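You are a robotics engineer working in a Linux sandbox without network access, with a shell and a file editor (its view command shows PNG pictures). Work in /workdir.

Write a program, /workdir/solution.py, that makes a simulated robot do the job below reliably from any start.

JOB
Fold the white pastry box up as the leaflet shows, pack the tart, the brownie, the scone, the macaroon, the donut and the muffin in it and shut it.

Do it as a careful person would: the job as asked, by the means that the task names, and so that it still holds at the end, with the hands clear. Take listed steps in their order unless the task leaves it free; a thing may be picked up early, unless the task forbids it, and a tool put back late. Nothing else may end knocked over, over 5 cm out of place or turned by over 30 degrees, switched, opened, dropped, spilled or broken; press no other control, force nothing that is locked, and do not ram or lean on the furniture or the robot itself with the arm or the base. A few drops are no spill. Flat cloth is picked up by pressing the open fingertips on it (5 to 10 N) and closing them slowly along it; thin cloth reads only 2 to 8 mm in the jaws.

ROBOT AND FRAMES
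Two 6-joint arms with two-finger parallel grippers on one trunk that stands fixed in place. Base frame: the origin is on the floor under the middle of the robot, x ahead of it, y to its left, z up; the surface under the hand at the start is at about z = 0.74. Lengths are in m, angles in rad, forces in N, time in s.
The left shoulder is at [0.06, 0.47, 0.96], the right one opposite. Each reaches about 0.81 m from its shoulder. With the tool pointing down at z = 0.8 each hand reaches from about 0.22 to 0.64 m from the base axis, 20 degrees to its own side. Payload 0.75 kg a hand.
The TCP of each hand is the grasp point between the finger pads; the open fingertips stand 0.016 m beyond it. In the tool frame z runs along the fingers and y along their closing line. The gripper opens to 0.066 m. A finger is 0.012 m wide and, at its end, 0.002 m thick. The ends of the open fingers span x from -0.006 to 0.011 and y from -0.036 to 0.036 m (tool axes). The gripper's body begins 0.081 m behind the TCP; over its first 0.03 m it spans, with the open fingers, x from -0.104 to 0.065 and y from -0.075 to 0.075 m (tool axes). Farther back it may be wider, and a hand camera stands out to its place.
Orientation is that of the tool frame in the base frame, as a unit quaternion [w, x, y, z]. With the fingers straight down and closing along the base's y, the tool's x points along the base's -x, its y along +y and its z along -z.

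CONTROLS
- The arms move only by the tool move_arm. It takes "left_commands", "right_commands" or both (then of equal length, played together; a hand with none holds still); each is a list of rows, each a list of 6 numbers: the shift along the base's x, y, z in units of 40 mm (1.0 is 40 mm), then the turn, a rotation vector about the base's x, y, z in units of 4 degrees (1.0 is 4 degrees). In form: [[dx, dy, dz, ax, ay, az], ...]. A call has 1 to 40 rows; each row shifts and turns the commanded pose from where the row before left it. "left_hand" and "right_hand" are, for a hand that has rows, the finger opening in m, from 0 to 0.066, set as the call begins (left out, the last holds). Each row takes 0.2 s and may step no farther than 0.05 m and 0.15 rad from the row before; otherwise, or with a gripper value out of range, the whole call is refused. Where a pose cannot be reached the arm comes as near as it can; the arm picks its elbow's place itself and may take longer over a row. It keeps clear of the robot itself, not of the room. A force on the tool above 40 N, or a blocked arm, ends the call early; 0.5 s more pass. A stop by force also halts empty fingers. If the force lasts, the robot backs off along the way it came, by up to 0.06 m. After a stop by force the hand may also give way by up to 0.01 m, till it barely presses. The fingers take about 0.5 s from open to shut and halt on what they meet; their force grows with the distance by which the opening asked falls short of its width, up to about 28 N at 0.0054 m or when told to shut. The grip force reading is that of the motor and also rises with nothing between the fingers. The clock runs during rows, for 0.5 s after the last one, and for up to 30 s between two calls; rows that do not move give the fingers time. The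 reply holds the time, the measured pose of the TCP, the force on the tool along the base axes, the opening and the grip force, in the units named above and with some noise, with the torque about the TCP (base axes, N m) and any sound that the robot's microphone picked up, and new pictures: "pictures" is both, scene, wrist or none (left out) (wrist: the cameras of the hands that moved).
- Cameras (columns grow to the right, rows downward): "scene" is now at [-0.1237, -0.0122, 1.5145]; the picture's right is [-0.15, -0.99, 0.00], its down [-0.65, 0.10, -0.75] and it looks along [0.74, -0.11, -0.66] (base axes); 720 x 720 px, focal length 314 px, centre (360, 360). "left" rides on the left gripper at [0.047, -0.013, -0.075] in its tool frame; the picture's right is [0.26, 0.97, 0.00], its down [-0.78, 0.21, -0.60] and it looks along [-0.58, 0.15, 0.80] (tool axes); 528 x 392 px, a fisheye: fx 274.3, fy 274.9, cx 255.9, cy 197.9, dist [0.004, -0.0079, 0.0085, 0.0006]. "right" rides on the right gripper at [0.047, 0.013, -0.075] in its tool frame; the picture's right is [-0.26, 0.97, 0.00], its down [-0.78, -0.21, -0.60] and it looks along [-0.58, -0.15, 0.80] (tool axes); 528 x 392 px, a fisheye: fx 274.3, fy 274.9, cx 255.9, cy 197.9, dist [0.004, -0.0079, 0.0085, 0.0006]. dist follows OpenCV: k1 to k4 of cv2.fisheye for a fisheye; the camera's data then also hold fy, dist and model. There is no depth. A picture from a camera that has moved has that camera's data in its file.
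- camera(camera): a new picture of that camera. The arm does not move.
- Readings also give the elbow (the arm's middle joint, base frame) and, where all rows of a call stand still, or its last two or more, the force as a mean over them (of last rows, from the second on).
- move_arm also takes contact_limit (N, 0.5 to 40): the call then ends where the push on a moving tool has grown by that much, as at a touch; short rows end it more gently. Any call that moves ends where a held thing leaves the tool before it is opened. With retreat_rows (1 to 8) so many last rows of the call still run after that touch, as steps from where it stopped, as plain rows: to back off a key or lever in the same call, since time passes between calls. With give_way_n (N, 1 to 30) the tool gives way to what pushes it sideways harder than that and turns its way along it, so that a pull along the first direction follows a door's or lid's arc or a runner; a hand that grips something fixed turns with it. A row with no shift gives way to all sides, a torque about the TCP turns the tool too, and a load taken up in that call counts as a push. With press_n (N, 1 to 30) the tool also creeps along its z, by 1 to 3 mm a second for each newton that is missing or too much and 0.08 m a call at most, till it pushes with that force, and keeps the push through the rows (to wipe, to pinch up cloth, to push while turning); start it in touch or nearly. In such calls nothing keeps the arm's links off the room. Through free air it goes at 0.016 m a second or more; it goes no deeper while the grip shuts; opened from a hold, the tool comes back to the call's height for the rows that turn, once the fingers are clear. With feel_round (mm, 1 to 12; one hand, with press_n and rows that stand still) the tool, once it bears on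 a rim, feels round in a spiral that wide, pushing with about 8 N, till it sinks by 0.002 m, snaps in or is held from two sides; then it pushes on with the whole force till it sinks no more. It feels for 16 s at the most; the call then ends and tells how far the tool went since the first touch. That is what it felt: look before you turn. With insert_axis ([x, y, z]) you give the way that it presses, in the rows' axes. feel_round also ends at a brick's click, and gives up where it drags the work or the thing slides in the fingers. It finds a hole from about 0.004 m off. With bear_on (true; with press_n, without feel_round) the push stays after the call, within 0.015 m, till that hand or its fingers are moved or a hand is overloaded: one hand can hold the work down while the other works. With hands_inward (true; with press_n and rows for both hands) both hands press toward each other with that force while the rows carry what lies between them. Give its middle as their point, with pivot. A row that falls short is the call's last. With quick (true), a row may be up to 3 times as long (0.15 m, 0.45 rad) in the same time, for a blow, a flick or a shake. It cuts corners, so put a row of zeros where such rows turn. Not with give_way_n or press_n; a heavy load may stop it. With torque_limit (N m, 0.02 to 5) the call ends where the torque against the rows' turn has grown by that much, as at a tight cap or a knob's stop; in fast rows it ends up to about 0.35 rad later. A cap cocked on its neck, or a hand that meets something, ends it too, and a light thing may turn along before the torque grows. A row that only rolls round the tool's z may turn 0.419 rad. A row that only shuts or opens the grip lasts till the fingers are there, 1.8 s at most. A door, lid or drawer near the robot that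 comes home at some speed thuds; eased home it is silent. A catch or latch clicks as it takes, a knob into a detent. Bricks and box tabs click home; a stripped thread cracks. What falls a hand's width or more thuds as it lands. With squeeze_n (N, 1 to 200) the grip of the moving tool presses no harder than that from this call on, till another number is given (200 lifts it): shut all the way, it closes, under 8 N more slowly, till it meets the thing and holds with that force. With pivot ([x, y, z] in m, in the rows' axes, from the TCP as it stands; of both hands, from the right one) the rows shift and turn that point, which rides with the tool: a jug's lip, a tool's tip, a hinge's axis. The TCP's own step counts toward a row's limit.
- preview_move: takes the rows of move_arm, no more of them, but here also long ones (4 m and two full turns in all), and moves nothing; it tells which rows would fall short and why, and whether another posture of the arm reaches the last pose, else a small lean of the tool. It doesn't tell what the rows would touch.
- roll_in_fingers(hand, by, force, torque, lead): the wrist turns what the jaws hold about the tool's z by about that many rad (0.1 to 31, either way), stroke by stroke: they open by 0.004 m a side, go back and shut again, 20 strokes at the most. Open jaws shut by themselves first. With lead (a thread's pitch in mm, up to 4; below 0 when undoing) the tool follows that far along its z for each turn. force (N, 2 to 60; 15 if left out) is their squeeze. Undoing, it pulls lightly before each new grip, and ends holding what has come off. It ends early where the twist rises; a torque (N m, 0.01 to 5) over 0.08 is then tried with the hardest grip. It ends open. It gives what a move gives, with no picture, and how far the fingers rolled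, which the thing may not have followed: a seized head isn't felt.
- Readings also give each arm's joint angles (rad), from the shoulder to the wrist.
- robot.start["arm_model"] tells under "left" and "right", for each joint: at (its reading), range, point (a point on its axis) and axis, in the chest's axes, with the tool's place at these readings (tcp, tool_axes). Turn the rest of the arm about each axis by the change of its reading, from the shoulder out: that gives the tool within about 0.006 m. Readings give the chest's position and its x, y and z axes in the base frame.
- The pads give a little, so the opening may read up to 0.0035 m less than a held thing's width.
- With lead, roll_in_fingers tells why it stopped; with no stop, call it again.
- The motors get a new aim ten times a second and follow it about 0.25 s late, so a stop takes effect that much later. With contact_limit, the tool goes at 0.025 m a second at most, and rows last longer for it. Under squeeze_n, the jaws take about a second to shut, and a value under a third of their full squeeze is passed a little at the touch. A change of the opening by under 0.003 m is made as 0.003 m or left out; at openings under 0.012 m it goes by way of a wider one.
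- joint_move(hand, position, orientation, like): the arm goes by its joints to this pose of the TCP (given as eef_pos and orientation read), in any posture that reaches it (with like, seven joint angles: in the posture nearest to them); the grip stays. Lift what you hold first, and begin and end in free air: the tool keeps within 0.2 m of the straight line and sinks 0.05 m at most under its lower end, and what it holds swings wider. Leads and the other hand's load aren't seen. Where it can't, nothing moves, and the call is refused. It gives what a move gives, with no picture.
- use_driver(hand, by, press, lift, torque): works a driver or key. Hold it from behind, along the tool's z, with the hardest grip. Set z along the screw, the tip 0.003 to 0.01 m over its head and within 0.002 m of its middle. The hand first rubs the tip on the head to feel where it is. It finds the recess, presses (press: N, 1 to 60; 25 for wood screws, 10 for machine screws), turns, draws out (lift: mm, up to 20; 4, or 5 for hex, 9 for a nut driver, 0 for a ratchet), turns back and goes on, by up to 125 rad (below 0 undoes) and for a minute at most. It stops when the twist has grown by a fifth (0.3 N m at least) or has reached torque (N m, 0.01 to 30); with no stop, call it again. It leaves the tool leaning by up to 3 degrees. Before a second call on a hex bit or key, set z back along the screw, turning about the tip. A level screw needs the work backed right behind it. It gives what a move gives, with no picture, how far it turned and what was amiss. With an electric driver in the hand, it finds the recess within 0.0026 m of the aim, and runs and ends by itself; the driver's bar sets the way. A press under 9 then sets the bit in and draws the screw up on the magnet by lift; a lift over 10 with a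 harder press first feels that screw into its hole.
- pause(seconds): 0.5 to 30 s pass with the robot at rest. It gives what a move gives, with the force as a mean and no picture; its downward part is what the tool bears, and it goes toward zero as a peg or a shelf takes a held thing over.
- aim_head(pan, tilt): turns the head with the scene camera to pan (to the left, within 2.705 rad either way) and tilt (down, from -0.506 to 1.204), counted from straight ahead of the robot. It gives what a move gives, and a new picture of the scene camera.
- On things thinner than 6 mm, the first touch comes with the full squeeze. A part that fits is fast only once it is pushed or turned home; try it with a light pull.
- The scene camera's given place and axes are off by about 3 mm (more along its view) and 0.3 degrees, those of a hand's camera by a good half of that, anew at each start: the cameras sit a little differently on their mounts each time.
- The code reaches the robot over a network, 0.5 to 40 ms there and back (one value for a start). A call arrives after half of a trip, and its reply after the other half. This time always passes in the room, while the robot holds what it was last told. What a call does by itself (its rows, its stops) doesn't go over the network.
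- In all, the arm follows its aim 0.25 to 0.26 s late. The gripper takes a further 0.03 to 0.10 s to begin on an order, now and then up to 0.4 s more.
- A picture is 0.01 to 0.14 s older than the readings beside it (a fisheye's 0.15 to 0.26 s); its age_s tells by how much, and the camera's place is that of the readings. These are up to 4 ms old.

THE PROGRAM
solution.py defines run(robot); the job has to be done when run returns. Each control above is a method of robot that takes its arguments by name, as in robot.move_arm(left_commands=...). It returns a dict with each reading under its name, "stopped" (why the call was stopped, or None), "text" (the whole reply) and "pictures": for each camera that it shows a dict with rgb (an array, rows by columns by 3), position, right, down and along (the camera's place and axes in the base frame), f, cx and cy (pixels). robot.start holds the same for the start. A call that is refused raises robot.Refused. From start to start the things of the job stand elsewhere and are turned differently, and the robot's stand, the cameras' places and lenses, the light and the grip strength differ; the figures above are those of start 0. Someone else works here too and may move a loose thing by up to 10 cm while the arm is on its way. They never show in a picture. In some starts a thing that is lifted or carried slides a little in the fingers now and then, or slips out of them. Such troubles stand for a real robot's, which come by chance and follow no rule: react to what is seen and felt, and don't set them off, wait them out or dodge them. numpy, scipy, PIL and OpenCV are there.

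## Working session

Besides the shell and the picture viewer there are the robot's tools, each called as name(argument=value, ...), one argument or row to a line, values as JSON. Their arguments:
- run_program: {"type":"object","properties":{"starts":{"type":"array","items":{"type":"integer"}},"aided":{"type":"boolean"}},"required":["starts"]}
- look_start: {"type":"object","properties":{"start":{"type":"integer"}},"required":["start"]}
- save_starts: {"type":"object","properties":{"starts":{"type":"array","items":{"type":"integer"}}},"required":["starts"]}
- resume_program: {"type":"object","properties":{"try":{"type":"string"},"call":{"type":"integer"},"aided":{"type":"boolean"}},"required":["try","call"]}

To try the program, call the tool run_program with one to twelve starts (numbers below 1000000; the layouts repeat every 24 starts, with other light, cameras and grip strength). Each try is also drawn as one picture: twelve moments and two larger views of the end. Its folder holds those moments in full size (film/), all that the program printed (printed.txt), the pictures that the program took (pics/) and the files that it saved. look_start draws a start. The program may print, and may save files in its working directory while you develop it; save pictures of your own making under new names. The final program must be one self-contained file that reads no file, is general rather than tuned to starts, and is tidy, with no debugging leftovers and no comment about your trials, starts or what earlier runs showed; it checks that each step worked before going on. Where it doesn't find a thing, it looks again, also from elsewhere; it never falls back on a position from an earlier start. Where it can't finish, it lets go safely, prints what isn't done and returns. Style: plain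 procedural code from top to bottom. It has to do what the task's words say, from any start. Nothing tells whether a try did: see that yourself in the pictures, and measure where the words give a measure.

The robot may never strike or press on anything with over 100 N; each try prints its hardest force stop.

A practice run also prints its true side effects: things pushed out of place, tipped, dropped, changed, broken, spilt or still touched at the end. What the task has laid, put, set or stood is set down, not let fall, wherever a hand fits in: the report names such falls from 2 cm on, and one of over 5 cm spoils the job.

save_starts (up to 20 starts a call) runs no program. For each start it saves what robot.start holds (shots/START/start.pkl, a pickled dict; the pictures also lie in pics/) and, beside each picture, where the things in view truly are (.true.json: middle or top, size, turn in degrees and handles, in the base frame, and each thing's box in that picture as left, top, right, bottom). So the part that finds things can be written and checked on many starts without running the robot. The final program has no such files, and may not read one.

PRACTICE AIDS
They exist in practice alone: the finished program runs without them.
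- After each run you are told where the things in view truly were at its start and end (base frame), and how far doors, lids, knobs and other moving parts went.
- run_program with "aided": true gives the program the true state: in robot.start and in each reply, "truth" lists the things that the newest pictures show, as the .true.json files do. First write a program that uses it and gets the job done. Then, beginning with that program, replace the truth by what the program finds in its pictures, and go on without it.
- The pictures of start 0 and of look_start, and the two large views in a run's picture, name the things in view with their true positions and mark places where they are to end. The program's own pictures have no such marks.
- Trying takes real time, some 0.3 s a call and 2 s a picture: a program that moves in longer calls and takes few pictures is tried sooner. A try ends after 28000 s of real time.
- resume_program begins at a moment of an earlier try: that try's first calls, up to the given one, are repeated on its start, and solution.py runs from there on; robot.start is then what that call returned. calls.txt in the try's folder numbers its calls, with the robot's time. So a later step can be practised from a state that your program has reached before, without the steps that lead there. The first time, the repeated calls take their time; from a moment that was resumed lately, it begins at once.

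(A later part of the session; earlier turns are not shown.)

```bash
cd /workdir; wc -l dev/p[0-9]_*.py; cat dev/p1_core.py
```

```text
   193 dev/p1_core.py
   373 dev/p2_model.py
   147 dev/p3_room.py
   230 dev/p4_move.py
   244 dev/p5_plan.py
   273 dev/p6_hold.py
   361 dev/p7_fold.py
   228 dev/p8_lid.py
   422 dev/p9_pack.py
  2471 total
"""Fold the white pastry box, pack the six pastries and shut the lid."""
from itertools import product

import cv2
import numpy as np
from scipy.ndimage import map_coordinates
from scipy.optimize import least_squares
from scipy.spatial.transform import Rotation

HANDS = ('left', 'right')
TABLE = 0.74
CARD = 0.0015
UP = np.array([0.0, 0.0, 1.0])

state = {}


class Mishap(Exception):
    """A step went wrong and may be tried again."""


class GiveUp(Exception):
    """A step cannot be finished; the text says which."""


# ---------------------------------------------------------------- geometry

def turn(axis, degrees):
    return cv2.Rodrigues(unit(axis) * np.radians(degrees))[0]


def about_z(a):
    c, s = np.cos(a), np.sin(a)
    return np.array([[c, -s, 0.0], [s, c, 0.0], [0.0, 0.0, 1.0]])


def about_y(a):
    c, s = np.cos(a), np.sin(a)
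    return np.array([[c, 0.0, s], [0.0, 1.0, 0.0], [-s, 0.0, c]])


def rotvec(matrix):
    return Rotation.from_matrix(matrix).as_rotvec()


def from_rotvec(vector):
    return Rotation.from_rotvec(vector).as_matrix()


def unit(v):
    v = np.asarray(v, float)
    return v / np.maximum(np.linalg.norm(v, axis=-1, keepdims=True), 1e-12)


def other(hand):
    return HANDS[1 - HANDS.index(hand)]


def wrap(angle):
    return (angle + np.pi) % (2 * np.pi) - np.pi


# ---------------------------------------------------------------- arm kinematics

SHOULDER = {'left': np.array([0.06, 0.47, 0.96]), 'right': np.array([0.06, -0.47, 0.96])}
JOINT_SIGN = {'left': np.array([-1, 1, 1, -1, 1, -1]), 'right': np.ones(6)}
UPPER_ARM, ELBOW_BEND, FOREARM, WRIST_TO_TCP = 0.30594, 0.1974, 0.3, 0.1998
JOINT_LOW = np.array([-3.0, -1.78, 0.2, -3.0, -1.8, -3.0])
JOINT_HIGH = np.array([3.0, 1.17, 3.05, 3.0, 2.15, 3.0])


def chain(hand, q):
    """Tool position and axes, and a point on and the direction of each joint's axis."""
    waist = about_z(q[0])
    shoulder = SHOULDER[hand]
    elbow = shoulder + UPPER_ARM * (waist @ about_y(q[1] + ELBOW_BEND))[:, 2]
    forearm = waist @ about_y(q[1] + q[2])
    wrist = elbow + FOREARM * forearm[:, 2]
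    rolled = forearm @ about_z(q[3])
    tool = rolled @ about_y(q[4]) @ about_z(q[5])
    points = np.array([shoulder, shoulder, elbow, wrist, wrist, wrist])
    axes = np.array([waist[:, 2], waist[:, 1], waist[:, 1], forearm[:, 2], rolled[:, 1], tool[:, 2]])
    return wrist + WRIST_TO_TCP * tool[:, 2], tool, points, axes


def forward(hand, q):
    return chain(hand, q)[:2]


def jacobian(hand, q):
    tcp, _, points, axes = chain(hand, q)
    return np.vstack([np.cross(axes, tcp - points).T, axes.T])


def inverse(hand, tcp, tool, near=None):
    """Joint angles for a pose; the wrist is bent the way that lies nearest to `near`."""
    w = tcp - WRIST_TO_TCP * tool[:, 2] - SHOULDER[hand]
    d = min(np.linalg.norm(w), UPPER_ARM + FOREARM - 1e-5)
    lean = np.arctan2(np.hypot(w[0], w[1]), w[2])
    a = np.arccos((UPPER_ARM ** 2 + d * d - FOREARM ** 2) / (2 * UPPER_ARM * d))
    b = np.arccos((FOREARM ** 2 + d * d - UPPER_ARM ** 2) / (2 * FOREARM * d))
    waist, shoulder = np.arctan2(w[1], w[0]), lean - a - ELBOW_BEND
    m = (about_z(waist) @ about_y(lean + b)).T @ tool
    q = np.array([waist, shoulder, lean + b - shoulder, np.arctan2(m[1, 2], m[0, 2]),
                  np.arccos(np.clip(m[2, 2], -1, 1)), np.arctan2(m[2, 1], -m[2, 0])])
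    if near is None:
        return q
    options = [near + wrap(x - near) for x in (q, q + [0, 0, 0, np.pi, -2 * q[4], np.pi])]
    return min(options, key=lambda x: np.abs(x - near).sum())


def gravity_torque(hand, q):
    _, tool, points, axes = chain(hand, q)
    shoulder, elbow, wrist = points[0], points[2], points[3]
    weights = ((7.8, 0.4 * shoulder + 0.6 * elbow, 2), (2.9, 0.6 * elbow + 0.4 * wrist, 3),
               (4.9, 0.15 * elbow + 0.85 * wrist, 4), (7.8, wrist + 0.1 * tool[:, 2], 6))
    torque = np.zeros(6)
    for weight, centre, joints in weights:
        arm = centre - points[:joints]
        torque[:joints] += weight * (arm[:, 0] * axes[:joints, 1] - arm[:, 1] * axes[:joints, 0])
    return torque


def read_joints(reply, hand):
    w, x, y, z = reply[hand + '_orientation']
    near = np.array(reply[hand + '_joint angles'])[[0, 1, 3, 4, 5, 6]] * JOINT_SIGN[hand]
    return inverse(hand, np.array(reply[hand + '_eef_pos']), Rotation.from_quat([x, y, z, w]).as_matrix(), near)


# ---------------------------------------------------------------- cameras

def make_view(reply, camera):
    picture = reply['pictures'][camera]
    view = {'camera': camera, 'rgb': picture['rgb'].astype(np.float32),
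            'focal': np.array([picture['f'], picture.get('fy', picture['f'])]),
            'centre': np.array([picture['cx'], picture['cy']]),
            'dist': picture.get('dist'),
            'pos': np.array(picture['position']),
            'axes': np.array([picture['right'], picture['down'], picture['along']]),
            'joints': {hand: read_joints(reply, hand) for hand in HANDS},
            'opening': {hand: reply[hand + '_grip_width'] for hand in HANDS}}
    view['given'] = (view['pos'], view['axes'])
    return view


def to_pixels(view, points):
    c = (np.asarray(points) - view['pos']) @ view['axes'].T
    if view['dist'] is None:
        return view['centre'] + view['focal'] * c[..., :2] / np.maximum(c[..., 2:], 1e-3)
    r = np.maximum(np.hypot(c[..., 0], c[..., 1]), 1e-9)
    t = np.minimum(np.arctan2(r, c[..., 2]), 1.6)
    k = view['dist']
    bent = t * (1 + t ** 2 * (k[0] + t ** 2 * (k[1] + t ** 2 * (k[2] + t ** 2 * k[3]))))
    return view['centre'] + view['focal'] * c[..., :2] * (bent / r)[..., None]


def to_rays(view, pixels):
    n = (np.asarray(pixels, float) - view['centre']) / view['focal']
    if view['dist'] is None:
        return unit(np.concatenate([n, np.ones_like(n[..., :1])], -1)) @ view['axes']
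    bent = np.maximum(np.linalg.norm(n, axis=-1, keepdims=True), 1e-9)
    k, t = view['dist'], bent
    for _ in range(6):
        t = bent / (1 + t ** 2 * (k[0] + t ** 2 * (k[1] + t ** 2 * (k[2] + t ** 2 * k[3]))))
    return np.concatenate([n / bent * np.sin(t), np.cos(t)], -1) @ view['axes']


def on_level(view, pixels, z):
    rays = to_rays(view, pixels)
    return view['pos'] + rays * (z - view['pos'][2]) / np.minimum(rays[..., 2:], -1e-3)


def sample(image, pixels, order=1):
    return map_coordinates(image, [pixels[..., 1], pixels[..., 0]], order=order)


def picture_normals(view, points, along, outward):
    """Pixels of edge points, and unit normals of the edges in the picture that point outward."""
    pixels = to_pixels(view, points)
    normals = unit(to_pixels(view, points + 0.0005 * along) - pixels)[:, ::-1] * [1, -1]
    side = ((to_pixels(view, points + 0.0005 * outward) - pixels) * normals).sum(1)
    return pixels, normals * np.where(side < 0, -1, 1)[:, None]


def peak(scores, offsets):
    """Place and height of the highest score of each row, and whether it lies inside the row."""
    best = scores.argmax(1)
    k = np.clip(best, 1, scores.shape[1] - 2)
    rows = np.arange(len(k))
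    before, here, after = scores[rows, k - 1], scores[rows, k], scores[rows, k + 1]
    bend = np.minimum(before - 2 * here + after, -1e-6)
    return offsets[k] + np.clip(0.5 * (before - after) / bend, -1, 1) * (offsets[1] - offsets[0]), here, best == k
```

```bash
cd /workdir; cat dev/p4_move.py dev/p5_plan.py
```

```text
# ---------------------------------------------------------------- moving the arms
# The joints sag and stick. Each command is therefore led by the sag, and by the friction band
# in the direction of travel; both are trimmed from what free moves really did.

SAG = np.array([0.0, 0.0038, 0.0017, 0.0, 0.02, 0.0])
BAND_FIXED = np.array([0.0025, 0.004, 0.007, 0.0025, 0.0025, 0.0025])
BAND_PER_LOAD = np.array([0.0, 0.002, 0.0, 0.0, 0.0, 0.0])
STIFFNESS = np.array([150.0, 265.0, 230.0, 50.0, 130.0, 20.0])
TIP = np.array([0.004, 0.0, 0.016])
OPEN = 0.066


def start_arms(robot):
    state['robot'], state['reply'], state['arm'], state['clicks'] = robot, robot.start, {}, 0
    for hand in HANDS:
        state['arm'][hand] = {'q': read_joints(robot.start, hand), 'opening': OPEN, 'holds': None, 'trim': np.zeros((6, 2)),
                              'doubt': np.tile(np.diag([0.004 ** 2, 0.002 ** 2]), (6, 1, 1))}
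        state['arm'][hand]['doubt'][1, 1, 1] = 0.004 ** 2
        forget_aim(hand)


def forget_aim(hand):
    """After a stop the robot holds each arm where it is; the command is then known only roughly."""
    arm = state['arm'][hand]
    arm['aim'] = forward(hand, arm['q'] - 0.85 * SAG * gravity_torque(hand, arm['q']))
    arm['goal'], arm['push'], arm['exact'] = pose_now(hand), np.zeros(6), False
    arm['trim'][:, 0] = 0
    arm['doubt'][:, 0, 0] += 0.006 ** 2


def fix_aim(hand):
    """Give a hand in free air its present command anew, so that this is known exactly."""
    arm = state['arm'][hand]
    x, y, z, w = Rotation.from_matrix(arm['aim'][1]).as_quat()
    take_reply(state['robot'].joint_move(hand=hand, position=arm['aim'][0].tolist(), orientation=[w, x, y, z],
                                         like=list(state['reply'][hand + '_joint angles'])))
    arm['goal'], arm['exact'] = pose_now(hand), True
    arm['trim'][:, 0] = 0
    arm['doubt'][:, 0, :] = arm['doubt'][:, :, 0] = 0
    arm['doubt'][:, 0, 0] = 0.004 ** 2


def pose_now(hand):
    return true_pose(hand, state['arm'][hand]['q'])


def tip_now(hand, point=TIP):
    tcp, tool = pose_now(hand)
    return tcp + tool @ point


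def tool_axes(heading, toward=None, lean=0.0):
    """Fingers down with the camera facing `heading` (rad), then tipped by `lean` degrees toward a direction."""
    tool = about_z(heading) @ np.diag([-1.0, 1.0, -1.0])
    return tool if not lean else turn(np.cross(toward, UP), lean) @ tool


def tip_pose(place, tool, point=TIP):
    """The pose that puts a point of the tool at a place."""
    return np.asarray(place) - tool @ point, tool


def fill_in(start, poses, step, degrees):
    rows = []
    for tcp, tool in poses:
        swing = rotvec(tool @ start[1].T)
        tip0, tip1 = start[0] + start[1] @ TIP, tcp + tool @ TIP
        n = max(1, int(np.ceil(max(np.linalg.norm(tip1 - tip0) / step, np.degrees(np.linalg.norm(swing)) / degrees) - 1e-6)))
        for k in range(1, n + 1):
            rows.append(tip_pose(tip0 + (tip1 - tip0) * k / n, from_rotvec(swing * k / n) @ start[1]))
        start = (tcp, tool)
    return rows


def pressing(force, point=TIP, way=-UP):
    """A push of so many newtons along a direction, given at a point of the tool."""
    return np.r_[force * np.asarray(way, float), point]


def push_torque(hand, q, push):
    lever = forward(hand, q)[1] @ push[3:]
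    return jacobian(hand, q).T @ np.r_[push[:3], np.cross(lever, push[:3])]


def sag_and_band(hand, q, torque=0.0):
    load, trim = gravity_torque(hand, q), state['arm'][hand]['trim']
    band = BAND_FIXED + BAND_PER_LOAD * np.abs(load - torque) + trim[:, 1]
    return trim[:, 0] - SAG * load + torque / STIFFNESS, np.maximum(band, 0.001)


def plan_rows(hand, poses, push):
    """Rows that make the arm pass through the poses while its push changes to `push`;
    and for each row its joints, travel sides and aim."""
    arm = state['arm'][hand]
    q, aim = arm['q'], arm['aim']
    lead, band = sag_and_band(hand, q, push_torque(hand, q, arm['push']))
    side = np.clip((inverse(hand, *aim, q) - q - lead) / band, -1, 1)
    plan = []
    for k, (tcp, tool) in enumerate(poses):
        wanted = joints_for(hand, tcp, tool, q)
        side = np.clip(side + (wanted - q) / (0.004 if push[:3].any() else 0.0015), -1, 1)
        q = wanted
        share = min(1.0, (k + 1) / min(3, len(poses)))
        lead, band = sag_and_band(hand, q, share * push_torque(hand, q, push) + (1 - share) * push_torque(hand, q, arm['push']))
        target = forward(hand, q + lead + side * band)
        shift, swing = target[0] - aim[0], rotvec(target[1] @ aim[1].T)
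        scale = min(1.0, 0.048 / max(np.linalg.norm(shift), 1e-9), 0.145 / max(np.linalg.norm(swing), 1e-9))
        row = np.round(np.r_[shift / 0.04, np.degrees(swing) / 4] * scale, 3)
        aim = (aim[0] + row[:3] * 0.04, from_rotvec(np.radians(row[3:] * 4)) @ aim[1])
        plan.append((row.tolist(), q, side, aim))
    return plan


def learn_friction(hand, wanted, side):
    arm = state['arm'][hand]
    for j in np.flatnonzero(np.abs(side) > 0.9):
        h = np.array([1.0, side[j]])
        gain = arm['doubt'][j] @ h / (h @ arm['doubt'][j] @ h + 0.004 ** 2)
        arm['trim'][j] += gain * np.clip(wanted[j] - arm['q'][j], -0.03, 0.03)
        arm['doubt'][j] -= np.outer(gain, h @ arm['doubt'][j])


def take_reply(reply):
    state['reply'] = reply
    state['clicks'] += reply['text'].count('click')
    for hand in HANDS:
        if hand + '_eef_pos' in reply:
            state['arm'][hand]['q'] = read_joints(reply, hand)
    return reply


def move(paths, grip=None, push=None, step=0.022, degrees=5.0, touching=(), wait=0, look=False, **options):
    """Take the hands in `paths` through their poses. `push` holds what hands press with, `touching`
    names others that may bear on something."""
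    push = {hand: (push or {}).get(hand, np.zeros(6)) for hand in paths}
    poses = {hand: fill_in(state['arm'][hand]['goal'], path, step, degrees) for hand, path in paths.items()}
    count = max(len(p) for p in poses.values()) + wait + (1 if look else 0)
    poses = {hand: p + p[-1:] * (count - len(p)) for hand, p in poses.items()}
    plans = {hand: plan_rows(hand, p, push[hand]) for hand, p in poses.items()}
    for hand, opening in (grip or {}).items():
        options[hand + '_hand'] = state['arm'][hand]['opening'] = opening
    for first in range(0, count, 40):
        last = min(first + 40, count)
        rows = {hand + '_commands': [entry[0] for entry in plan[first:last]] for hand, plan in plans.items()}
        reply = take_reply(state['robot'].move_arm(pictures='wrist' if look and last == count else 'none', **rows, **options))
        for hand, plan in plans.items():
            arm = state['arm'][hand]
            arm['aim'], arm['goal'], arm['push'] = plan[last - 1][3], poses[hand][last - 1], push[hand]
            arm['doubt'][:, 0, 0] += 0.0007 ** 2 + 0.003 ** 2 * min(1.0, np.abs(plan[last - 1][1] - plan[first][1])[:3].sum())
        if reply['stopped']:
            take_stop(paths)
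            rest = {hand: p[min(range(first, last), key=lambda k: distance_to(hand, p[k])):] for hand, p in poses.items()}
            return move(rest, None, push, step, degrees, touching, 0, look, **options)
        if 'out of reach' in reply['text']:
            touching = HANDS
            for hand in paths:
                state['arm'][hand]['exact'] = False
                if distance_to(hand, state['arm'][hand]['goal']) > 0.025:
                    forget_aim(hand)
                    raise Mishap('a pose was out of reach')
    for hand, plan in plans.items():
        if hand not in touching and not push[hand][:3].any():
            learn_friction(hand, *plan[-1][1:3])


def distance_to(hand, pose):
    tcp, tool = pose_now(hand)
    return np.linalg.norm(tcp - pose[0]) + 0.05 * np.linalg.norm(tool - pose[1])


def take_stop(moved):
    """Card that leaves the jaws stops the robot and does no harm: a hand that held the box down presses again.
    Any other stop is a mishap."""
    before = {hand: dict(state['arm'][hand]) for hand in HANDS}
    for hand in HANDS:
        forget_aim(hand)
    if 'left the tool' not in state['reply']['stopped'] or any(before[hand]['holds'] == 'pastry' for hand in HANDS):
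        raise Mishap(state['reply']['stopped'])
    for hand in HANDS:
        if hand not in moved and before[hand]['push'][:3].any():
            move({hand: [before[hand]['goal']]}, push={hand: before[hand]['push']}, step=0.004, wait=2)


def shift_aim(hand, shifts, **options):
    """Plain rows: the command shifts by these vectors, with nothing added for sag or friction."""
    rows = [np.round(np.r_[np.asarray(shift) / 0.04, 0, 0, 0], 3).tolist() for shift in shifts]
    arm = state['arm'][hand]
    reply = take_reply(state['robot'].move_arm(**{hand + '_commands': rows}, **options))
    arm['aim'], arm['goal'] = (arm['aim'][0] + np.sum(rows, 0)[:3] * 0.04, arm['aim'][1]), pose_now(hand)
    arm['opening'] = options.get(hand + '_hand', arm['opening'])
    if reply['stopped']:
        take_stop([hand])


def set_jaws(hand, opening, squeeze=200, rows=3):
    shift_aim(hand, np.zeros((rows, 3)), squeeze_n=squeeze, **{hand + '_hand': opening})


def jaws(hand):
    return state['reply'][hand + '_grip_width'], state['reply'][hand + '_finger_force']


def is_pressing(hand):
    return bool(state['arm'][hand]['push'][:3].any())


def snapshot(camera):
    reply = dict(state['reply'], **state['robot'].camera(camera=camera))
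    return make_view(take_reply(reply), camera)


def box_point(x, y, z=0.0):
    """A place given in the box frame, z from the table."""
    box = state['x'][BOX]
    return about_z(box[2]) @ [x, y, z] + [box[0], box[1], TABLE]


def box_way(x, y, z=0.0):
    return about_z(state['x'][BOX[2]]) @ np.array([x, y, z], float)


def in_box(place):
    box = state['x'][BOX]
    return (np.asarray(place) - [box[0], box[1], TABLE]) @ about_z(box[2])


def box_heading(degrees):
    return state['x'][BOX[2]] + np.radians(degrees)


# ---------------------------------------------------------------- reach and clearance

REST = {'left': (0.27, 0.43, 1.03), 'right': (0.27, -0.43, 1.03)}


def posture(hand, tcp, tool):
    """For many poses at once: the wrist's reach, the waist's and the shoulder's angle, and the forearm's axes as rows."""
    w = tcp - WRIST_TO_TCP * tool[..., 2] - SHOULDER[hand]
    reach, waist = np.linalg.norm(w, axis=-1), np.arctan2(w[..., 1], w[..., 0])
    slope, crook = np.arctan2(np.hypot(w[..., 0], w[..., 1]), w[..., 2]), np.arccos(np.minimum(reach / 0.605, 1))
    c, s, up, out = np.cos(waist), np.sin(waist), np.cos(slope + crook), np.sin(slope + crook)
    axes = np.stack([up * c, up * s, -out, -s, c, 0 * s, out * c, out * s, up], -1)
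    return reach, waist, slope - crook - ELBOW_BEND, axes.reshape(*reach.shape, 3, 3)


def strain(hand, tcp, tool):
    """How near poses are to the arm's limits: 0 is easy, over 1 is not to be used."""
    reach, waist, shoulder, forearm = posture(hand, tcp, tool)
    m = forearm @ tool
    roll, bend = np.arctan2(m[..., 1, 2], m[..., 0, 2]), np.arccos(np.clip(m[..., 2, 2], -1, 1))
    spin = np.arctan2(m[..., 2, 1], -m[..., 2, 0])
    terms = [(reach - 0.52) / 0.072, (0.24 - reach) / 0.08, (0.6 - bend) / 0.35, (bend - 1.75) / 0.3,
             (np.abs(roll) - 1.9) / 0.8, (np.abs(spin) - 2.2) / 0.65, (np.abs(waist) - 1.7) / 0.5, (shoulder - 0.93) / 0.2]
    return np.maximum(np.max(terms, 0), 0)


def arm_balls(hand, tcp, tool, opening):
    """Centres and radii of balls that cover the fingers (the first eight, from the tips up), the hand and the forearm."""
    balls = [(x, s * (opening / 2 + y), z, r) for x, y, z, r in
             ((0.003, 0.003, 0.006, 0.007), (0.001, 0.007, -0.009, 0.012), (-0.001, 0.011, -0.03, 0.017),
              (-0.003, 0.016, -0.058, 0.027)) for s in (1, -1)]
    balls += [(0.0, y, -0.097, 0.025) for y in (-0.058, -0.029, 0.0, 0.029, 0.058)]
    balls += [(-0.05, 0.0, -0.115, 0.028), (-0.08, 0.0, -0.108, 0.031), (0.04, 0.0, -0.097, 0.026)]
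    balls = np.array(balls + [(0.0, 0.0, z, 0.042) for z in (-0.135, -0.17, -WRIST_TO_TCP)])
    centres = tcp[..., None, :] + balls[:, :3] @ np.swapaxes(tool, -1, -2)
    forearm = centres[..., -1:, :] - np.linspace(0.06, FOREARM, 5)[:, None] * posture(hand, tcp, tool)[3][..., 2:, :]
    return np.concatenate([centres, forearm], -2), np.r_[balls[:, 3], np.full(5, 0.045)]


def stacked(poses):
    return np.array([pose[0] for pose in poses]), np.array([pose[1] for pose in poses])


def swept_balls(hand, poses, opening):
    centres, radii = arm_balls(hand, *stacked(poses), opening)
    return centres.reshape(-1, 3), np.tile(radii, len(poses))


def standing_arm(hand):
    return arm_balls(hand, *state['arm'][hand]['goal'], state['arm'][hand]['opening'])


def gaps_to_each(balls, things):
    """The clearance of sets of balls from each of some other balls."""
    squares = (balls[0] ** 2).sum(-1)[..., None] + (things[0] ** 2).sum(-1)[..., None, :] - 2 * balls[0] @ np.swapaxes(things[0], -1, -2)
    return (np.sqrt(np.maximum(squares, 0)) - balls[1][:, None] - things[1]).min(-2)


def gap_between(balls, things):
    return gaps_to_each(balls, things).min(-1, initial=1.0)


def gap_to_room(balls):
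    """Clearance of a hand's body from the table, and of the whole arm from the platform and the leaflet."""
    centres, radii = balls
    table = (centres[..., 6:, 2] - radii[6:] - TABLE).min(-1)
    platform = np.linalg.norm(np.maximum(centres[..., [0, 2]] - [PLATFORM_FRONT, PLATFORM_TOP], 0), axis=-1)
    return np.minimum(table, (np.minimum(platform, gap_to_leaflet(centres) - 0.006) - radii).min(-1))


def frames_with(degrees):
    """The panels' frames, with some creases at other angles than they have now."""
    angles = state['x'][CREASES].copy()
    for name, angle in degrees.items():
        angles[HINGES.index(name)] = np.radians(angle)
    return panel_frames(state['x'][BOX], angles)


def family(name):
    """A panel and all that hang on it."""
    return [name] + [n for child in PANELS if PANELS[child][0] == name for n in family(child)]


def card_points(part='floor', degrees=()):
    """Points on the edges of a panel and of all that hang on it, and on the face of the lid."""
    frames, edges = frames_with(dict(degrees)), np.flatnonzero(np.isin(MARKS['panel'], family(part)))[::3]
    face = np.array([(x, y, 0.0) for x in (-0.06, -0.02, 0.02, 0.06) for y in (0.2, 0.24, 0.28, 0.32)])
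    return np.vstack([place_marks(frames, edges), face @ frames['lid'][0].T + frames['lid'][1]])


def standing_card():
    points = card_points()
    points = points[points[:, 2] > TABLE + 0.02]
    return points, np.zeros(len(points))


def pastry_balls(places):
    centres = np.reshape(places, (-1, 3)) * [1, 1, 0] + (TABLE + 0.006) * UP
    return centres, np.full(len(centres), PASTRY_RADIUS)


def places_of(pastries):
    return [pastry['at'] for pastry in pastries]


def loose_pastries():
    return pastry_balls(places_of(state['loose']))


def packed_pastries():
    return pastry_balls([box_point(*slot) for slot in state['packed']])


def joined(*sets):
    return np.vstack([balls[0] for balls in sets]), np.concatenate([balls[1] for balls in sets])


# ---------------------------------------------------------------- needs
# A need lists the ways in which a hand could do a step: for each option a few telling poses,
# kept in the box frame so that they can be judged for other places of the box too.

def need(hand, options, poses_of, dislike, opening=OPEN, keep_off=None):
    options = list(options)
    tcp, tool = stacked([stacked(poses_of(*option)) for option in options])
    centres, radii = arm_balls(hand, tcp, tool, opening)
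    keep_off = keep_off or pastry_balls([])
    return {'hand': hand, 'options': options, 'tcp': in_box(tcp), 'tool': about_z(-state['x'][BOX[2]]) @ tool, 'opening': opening,
            'dislike': np.array([dislike(*option) for option in options]), 'keep off': (in_box(keep_off[0]), keep_off[1]),
            'crowding': (0.016 - gap_between((centres[..., :-5, :], radii[:-5]), keep_off).min(1)) / 0.016}


def need_poses(wanted, box):
    spin = about_z(box[2])
    return wanted['tcp'] @ spin.T + [box[0], box[1], TABLE], spin @ wanted['tool']


def troubles(wanted, box, avoid=None):
    """For each option how near it comes to the limits (over 1 is too near), and which pastries are in its way."""
    tcp, tool = need_poses(wanted, box)
    balls = arm_balls(wanted['hand'], tcp, tool, wanted['opening'])
    tips = balls[0][..., :2, :]
    overhang = np.where(tips[..., 2] < TABLE + 0.013, (0.022 - within_table(tips)) / 0.012, 0).max(-1)
    forearm = (balls[0][..., -5:, :] - [box[0], box[1], TABLE]) @ about_z(box[2]), balls[1][-5:]
    terms = [strain(wanted['hand'], tcp, tool), (0.025 - gap_to_room(balls)) / 0.02, overhang,
             (0.025 - gap_between(forearm, wanted['keep off'])) / 0.025]
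    if avoid is not None:
        terms.append((0.05 - gap_between(balls, avoid)) / 0.035)
    trouble = np.maximum(np.max(terms, (0, 2)), wanted['crowding'])
    if 'lid' in wanted:
        lid = wanted['lid'] @ about_z(box[2]).T + [box[0], box[1], TABLE]
        trouble = np.maximum(trouble, (0.025 - gap_to_room((lid, np.zeros(lid.shape[1])))) / 0.02)
    return trouble, gaps_to_each(balls, loose_pastries()).min(1) < 0.006


def cost_of(trouble, limit):
    return np.minimum(trouble, 2.0) ** 2 + 6 * (trouble > limit)


def weigh(wanted, box, avoid=None, limit=1.0):
    """The best option's number, cost and trouble, and the pastries in its way."""
    trouble, blocked = troubles(wanted, box, avoid)
    cost = cost_of(trouble, limit) + wanted['dislike']
    best = (cost + blocked.sum(1)).argmin()
    return best, cost[best], trouble[best], blocked[best]


def choose(wanted, avoid=None):
    """The best option as the box lies now, or None if none will do."""
    best, _, trouble, blocked = weigh(wanted, state['x'][BOX], avoid)
    return wanted['options'][best] if trouble <= 1 and not blocked.any() else None


# ---------------------------------------------------------------- ways through free air

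def raised(pose, height):
    """The pose lifted till the lowest part of the hand is at least `height` over the table."""
    centres, radii = arm_balls('left', *pose, OPEN)
    lowest = min((centres[:19, 2] - radii[:19]).min(), (pose[0] + pose[1] @ TIP)[2])
    return pose[0] + UP * max(0.0, TABLE + height - lowest), pose[1]


def route(hand, pose, height, retreat):
    """Poses that lead up, across by the joints over all that stands in the way, and to just over the given pose.
    On the way across, the waist swings outward by `retreat`."""
    start = raised(state['arm'][hand]['goal'], height)
    first, last = inverse(hand, *start, state['arm'][hand]['q']), inverse(hand, *raised(pose, height))
    count = int((np.abs(last - first).max() + 2 * retreat) / 0.1) + 1
    outward = np.array([retreat if hand == 'left' else -retreat, 0, 0, 0, 0, 0])
    steps = [first + (last - first) * t + outward * min(1, 4 * t, 4 - 4 * t) for t in np.linspace(0, 1, count + 1)]
    tcp, tool = stacked([raised(forward(hand, q), height) for q in steps])
    lifts = np.arange(0, 0.25, 0.015)
    balls = arm_balls(hand, tcp[:, None] + lifts[:, None] * UP, np.repeat(tool[:, None], len(lifts), 1), OPEN)
    gaps = np.minimum(gap_to_room(balls), gap_between(balls, standing_card()))
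    lift = np.pad(lifts[np.minimum(gaps, 0.018).argmax(1)], 1)
    return list(zip(tcp + np.max([lift[:-2], lift[1:-1], lift[2:]], 0)[:, None] * UP, tool))


def rest_pose(hand):
    return np.array(REST[hand]), tool_axes(0.0)


def is_idle(hand):
    return not is_pressing(hand) and not state['arm'][hand]['holds']


def travel(hand, pose, height=0.07, **options):
    """Take a hand through free air to a pose, by a way that keeps clear of the other arm."""
    if not state['arm'][hand]['exact']:
        move({hand: [raised(state['arm'][hand]['goal'], height)]})
        fix_aim(hand)
    avoid, best = standing_arm(other(hand)), (-np.inf, None)
    for retreat, extra in ((0, 0), (0.2, 0), (0, 0.08), (0.4, 0), (0.4, 0.08), (0.7, 0.08)):
        poses = route(hand, pose, height + extra, retreat)
        gaps = gap_between(arm_balls(hand, *stacked(poses), OPEN), avoid)
        best = max(best, (gaps.min(), poses), key=lambda b: b[0])
        if gaps.min() >= min(0.04, gaps[0], gaps[-1]):
            break
    move({hand: best[1] + [pose]}, step=0.04, degrees=8.0, **options)


def rest(hand):
    if is_pressing(hand):
        lift_off(hand)
    if np.linalg.norm(state['arm'][hand]['goal'][0] - REST[hand]) > 0.02:
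        travel(hand, rest_pose(hand))


def make_way(hand, pose):
    """Send the other hand to its rest if it has nothing to do and stands near this pose."""
    if is_idle(other(hand)) and gap_between(arm_balls(hand, *pose, OPEN), standing_arm(other(hand))) < 0.15:
        rest(other(hand))


def lift_off(hand, height=0.03):
    tcp, tool = state['arm'][hand]['goal']
    move({hand: [(tcp + 0.004 * UP, tool)]}, step=0.002, touching=(hand,))
    move({hand: [(tcp + height * UP, tool)]})


def draw_back(hand, distance, **options):
    tcp, tool = state['arm'][hand]['goal']
    move({hand: [(tcp - distance * tool[:, 2], tool)]}, step=0.012, **options)
```

```bash
cd /workdir; cat dev/p6_hold.py
```

```text
# ---------------------------------------------------------------- keeping the box in sight

def set_creases(degrees, spread=0.07):
    """Note new angles of creases. Those known only roughly are springy, and each picture may correct them."""
    for name, angle in degrees.items():
        reset([CREASE[name]], np.radians(angle), spread)
        state['springy'][name] = spread > 0.01


def crease_angle(name):
    return np.degrees(state['x'][CREASE[name]])


def fit_scene(view, moved=0.01):
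    """Fit the box to a picture of the scene camera, searching widely if it is not where it was."""
    loosen(BOX, [moved, moved, 4 * moved])
    loosen([CREASE[name] for name, springy in state['springy'].items() if springy and state['cov'][CREASE[name], CREASE[name]] < 0.003], 0.05)
    count, share = fit_view(view, (8, 5, 3, 2, 2))
    if share < 0.7:
        near = dict(view)
        loosen(BOX, [0.1, 0.1, 0.4])
        found, wide = fit_view(view, (5, 3, 2, 2), search_box(view))
        if wide < share + 0.15 or found < count:
            view.update(near)
    accept(view)


def fit_close(view):
    loosen(BOX, [0.004, 0.004, 0.016])
    count, share = fit_view(view, (16, 10, 6, 4, 3, 2))
    if count >= 15 and share > 0.4:
        accept(view)


def look_over(moved=0.01):
    view = snapshot('scene')
    fit_scene(view, moved)
    return view


def look_close(hand):
    """Fit the box to the picture that came with the hand's last move, after a look from above."""
    view, before = make_view(state['reply'], hand), state['x'][BOX].copy()
    look_over()
    fit_close(view)
    if np.abs((state['x'][BOX] - before) / [0.025, 0.025, 0.2]).max() > 1:
        raise Mishap('the box has been moved')


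def approach(hand, pose, opening, **options):
    """Travel to a pose beside the work and look from there."""
    make_way(hand, pose)
    travel(hand, pose, grip={hand: opening}, squeeze_n=200, look=True, **options)
    look_close(hand)


def judge(hand, candidates):
    """Which of some sets of crease angles the hand's last picture and one from above bear out; returns its number."""
    close, above = make_view(state['reply'], hand), snapshot('scene')
    weights = 1 + np.isin(MARKS['panel'], [panel for name in candidates[0] for panel in family(name)])
    prior, fits, scores = {'fit': (state['x'], state['cov'])}, [], []
    for degrees in candidates:
        accept(prior)
        set_creases(degrees, 0.1)
        fit_scene(above)
        fit_close(close)
        fits.append({'fit': (state['x'], state['cov'])})
        scores.append(sum(weights @ (2 * view['met'] - view['wanted']) for view in (above, close)))
    state['scores'] = scores
    accept(fits[np.argmax(scores)])
    return np.argmax(scores)


# ---------------------------------------------------------------- holding and sliding the box

FRONT_HOLDS = [(x, -0.182) for x in (0, 0.03, -0.03, 0.06, -0.06)]
FLOOR_HOLDS = [(x, y) for y in (0.02, 0.045, 0.07) for x in (0, 0.025, -0.025)]
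DRAG_HOLDS = [(0, y) for y in (0, 0.03, -0.03, 0.06, -0.06)]


def lowest_corner(tool, y):
    """The corner of a fingertip that meets a level surface first."""
    slope = np.clip(-tool[2, 0] / 0.05, -1, 1)
    return np.array([0.004 + 0.005 * slope, y, 0.016])


def outward_heading(hand, place):
    return np.arctan2(place[1] - SHOULDER[hand][1], place[0] - SHOULDER[hand][0])


def hold_pose(place, heading, lean):
    """Both open fingertips stand on a place, given in the box frame."""
    tool = tool_axes(box_heading(heading), about_z(box_heading(heading))[:, 0], lean)
    return tip_pose(box_point(*place), tool, lowest_corner(tool, 0.0))


def hold_need(hand, places, poses_of=lambda pose: [pose]):
    def dislike(place, heading, lean):
        swing = wrap(box_heading(heading) - outward_heading(hand, box_point(*place)))
        return 0.03 * places.index(place) + 0.3 * swing ** 2 + ((lean - 38) / 70) ** 2

    headings = range(-135, 16, 15) if hand == 'left' else range(0, 121, 15)
    return need(hand, product(places, headings, (5, 15, 24, 32, 39, 46)), lambda *o: poses_of(hold_pose(*o)), dislike,
                OPEN, joined(standing_card(), packed_pastries()))


def turned_pose(pose, pivot, swing):
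    return pivot + swing @ (pose[0] - pivot), swing @ pose[1]


def hold(hand, pose, force=18):
    """Touch down with each fingertip in turn to find the level, then press with both. Returns the levelled pose."""
    make_way(hand, pose)
    travel(hand, (pose[0] + 0.012 * UP, pose[1]), grip={hand: OPEN}, squeeze_n=200)
    middle, axis, touch = pose[0] + pose[1] @ lowest_corner(pose[1], 0.0), np.cross(UP, pose[1][:, 1]), []
    for s in (1, -1):
        corner, (tcp, tool) = lowest_corner(pose[1], s * OPEN / 2), turned_pose(pose, middle, turn(axis, 3.5 * s))
        move({hand: [(tcp + 0.003 * UP, tool)]}, push={hand: pressing(9, corner)}, step=0.004, wait=1)
        touch.append(tip_now(hand, corner)[2])
    state['touch'] = touch
    pose = turned_pose(pose, middle, turn(axis, np.clip(np.degrees((touch[1] - touch[0]) / OPEN), -3, 3)))
    move({hand: [pose]}, push={hand: pressing(force, lowest_corner(pose[1], 0.0))}, degrees=2, wait=1)
    return pose


def hold_for(worker, poses, opening, places):
    """Have the other hand hold the box down at one of the places, clear of the worker's poses."""
    hand, avoid = other(worker), swept_balls(worker, poses, opening)
    if is_pressing(hand):
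        if state['held at'] in places and gap_between(standing_arm(hand), avoid) > 0.025:
            return
        lift_off(hand)
    wanted = hold_need(hand, places)
    best, _, trouble, _ = weigh(wanted, state['x'][BOX], avoid)
    if trouble > 1.2:
        raise Mishap('the other hand finds no place to hold the box')
    pose, state['held at'] = hold_pose(*wanted['options'][best]), wanted['options'][best][0]
    if is_pressing(worker):
        lift_off(worker)
    if gap_between(arm_balls(hand, *raised(pose, 0.06), OPEN), standing_arm(worker)) < 0.03:
        rest(worker)
    hold(hand, pose)


def carried_along(pose, change):
    """Where a pose goes when the box shifts and turns by `change`."""
    middle, swing = box_point(0, 0), about_z(change[2])
    return swing @ (pose[0] - middle) + middle + [change[0], change[1], 0], swing @ pose[1]


def drag_box(target):
    """Slide the box to a new pose under two fingertips, leg by leg."""
    for _ in range(5):
        change = np.r_[target[:2] - state['x'][BOX[:2]], wrap(target[2] - state['x'][BOX[2]])]
        if np.abs(change / [0.007, 0.009, 0.035]).max() < 1:
            return
        change *= min(1.0, 0.6 / max(abs(change[2]), 1e-6))
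        for hand in HANDS:
            option = choose(hold_need(hand, DRAG_HOLDS, lambda pose: [pose, carried_along(pose, change)]))
            if option is not None:
                break
        else:
            raise Mishap('no hand can slide the box')
        rest(other(hand))
        pose = hold(hand, hold_pose(*option), 14)
        poses = [carried_along(pose, share * change) for share in np.linspace(0.1, 1, 10)]
        move({hand: poses}, push={hand: pressing(14, lowest_corner(pose[1], 0.0), 0.3 * unit(poses[-1][0] - pose[0]) - UP)},
             step=0.01, degrees=3)
        state['x'][BOX] += change
        lift_off(hand, 0.07)
        look_over()


# ---------------------------------------------------------------- making room for a step

def moved_points(points, boxes):
    """Points given in the box frame, for each of many poses of the box."""
    c, s = np.cos(boxes[..., 2:]), np.sin(boxes[..., 2:])
    x, y = boxes[..., :1] + c * points[:, 0] - s * points[:, 1], boxes[..., 1:2] + s * points[:, 0] + c * points[:, 1]
    return np.stack([x, y, 0 * x + points[:, 2] + TABLE], -1)


def box_clearance(boxes, lifts_lid):
    """How well the box keeps on the table and off the leaflet and the platform at these poses; under 0 will not do."""
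    card = in_box(card_points())[::2]
    placed = moved_points(card, boxes)
    floor = moved_points(np.array([(*corner, 0.0) for corner in PANELS['floor'][3]]), boxes)
    platform = np.where(lifts_lid | (card[:, 2] > 0.02), placed[..., 0] - PLATFORM_FRONT - 0.008, 1.0)
    return np.minimum(within_table(floor).min(-1) + 0.02, np.minimum(gap_to_leaflet(placed) - 0.014, platform).min(-1))


def lies_on_card(place):
    return hidden_by_box({'pos': place - 0.1 * UP}, frames_with({}), place[None], 0.0)[0]


def swept_places(paths, places, margin=0.0):
    """At which of some places the card would push a pastry on each of these paths, or bears it already."""
    card, centres = in_box(card_points()), pastry_balls(places)[0]
    card, gaps = card[card[:, 2] < 0.04][::2], np.zeros(paths.shape[:2] + (len(centres),))
    for k in range(paths.shape[1]):
        gaps[:, k] = np.linalg.norm(moved_points(card, paths[:, k])[:, :, None, :2] - centres[:, :2], axis=-1).min(1)
    gaps -= PASTRY_RADIUS + margin
    pushed = (gaps[:, 1:-1].min(1) < np.minimum(0.002, gaps[:, 0] - 0.003)) | (gaps[:, -1] < 0.006)
    return pushed | np.array([lies_on_card(centre) for centre in centres], bool)


def best_place(needs, lifts_lid, stuck):
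    """The way to the pose of the box that suits these needs best, and the pastries that are in the way there.
    Those marked as stuck cannot be moved."""
    now, fees = state['x'][BOX].copy(), np.where(stuck, 12.0, 1.2)
    grid = np.meshgrid(np.arange(0.28, 0.53, 0.0125), np.arange(-0.04, 0.33, 0.02), np.radians(np.arange(-12, 49, 5)))
    boxes = np.vstack([now, np.stack(grid, -1).reshape(-1, 3)])
    boxes = boxes[box_clearance(boxes, lifts_lid) >= 0]
    paths = now + np.linspace(0, 1, 6)[:, None] * (boxes - now)[:, None]
    paths = paths[box_clearance(paths[:, 1:-1], False).min(1) > min(0.0, box_clearance(now, False)) - 0.012]
    if not len(paths):
        raise Mishap('there is no room for the box')
    swept, way = swept_places(paths, places_of(state['loose'])), np.linalg.norm((paths[:, -1] - now) * [1, 1, 0.1], axis=1)
    toll = 0.4 * (way > 0) + 1.5 * way
    bound = toll + swept @ fees
    for wanted in needs:
        for k in np.flatnonzero(bound < bound.min() + 24):
            trouble = np.maximum(strain(wanted['hand'], *need_poses(wanted, paths[k, -1])).max(1), wanted['crowding'])
            bound[k] += (cost_of(trouble, 0.88) + wanted['dislike']).min()
    best = (np.inf, None, None)
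    for k in np.argsort(bound)[:400]:
        if bound[k] >= best[0]:
            break
        weighed = [weigh(wanted, paths[k, -1], limit=0.88) for wanted in needs]
        blocked = np.any([swept[k]] + [entry[3] for entry in weighed], 0)
        best = min(best, (toll[k] + blocked @ fees + sum(entry[1] for entry in weighed), k, blocked), key=lambda b: b[0])
    return paths[best[1]], best[2]


def in_the_way(needs, path, places):
    """At which places a pastry would hinder the box on this path, or the hands at its end."""
    hindering = swept_places(path[None], places, 0.008)[0]
    for wanted in needs:
        tcp, tool = (part[weigh(wanted, path[-1], limit=0.88)[0]] for part in need_poses(wanted, path[-1]))
        hindering |= gaps_to_each(arm_balls(wanted['hand'], tcp, tool, wanted['opening']), pastry_balls(places)).min(0) < 0.014
    return hindering


def make_room(needs, lifts_lid=False):
    """Slide the box to where the hands can meet these needs; pastries in the way are set aside first."""
    let_go()
    find_pastries()
    stuck = np.zeros(len(state['loose']), bool)
    for _ in range(14):
        path, blocked = best_place(needs, lifts_lid, stuck)
        if not (blocked & ~stuck).any():
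            break
        spots = free_spots()
        if set_aside([state['loose'][k] for k in np.flatnonzero(blocked)], spots, in_the_way(needs, path, spots), (0.38, -0.26)):
            find_pastries()
            stuck = np.zeros(len(state['loose']), bool)
        else:
            stuck |= blocked
    if blocked.any():
        raise Mishap('pastries stay in the way')
    drag_box(path[-1])


def settle(*needs, lifts_lid=False):
    """The best option for the first need; room is made first if one of the needs cannot be met as things lie."""
    if any(choose(wanted) is None for wanted in needs) or box_clearance(state['x'][BOX], lifts_lid) < -0.008:
        make_room(needs, lifts_lid)
    option = choose(needs[0])
    if option is None:
        raise Mishap('the hands cannot reach the work')
    return option
```

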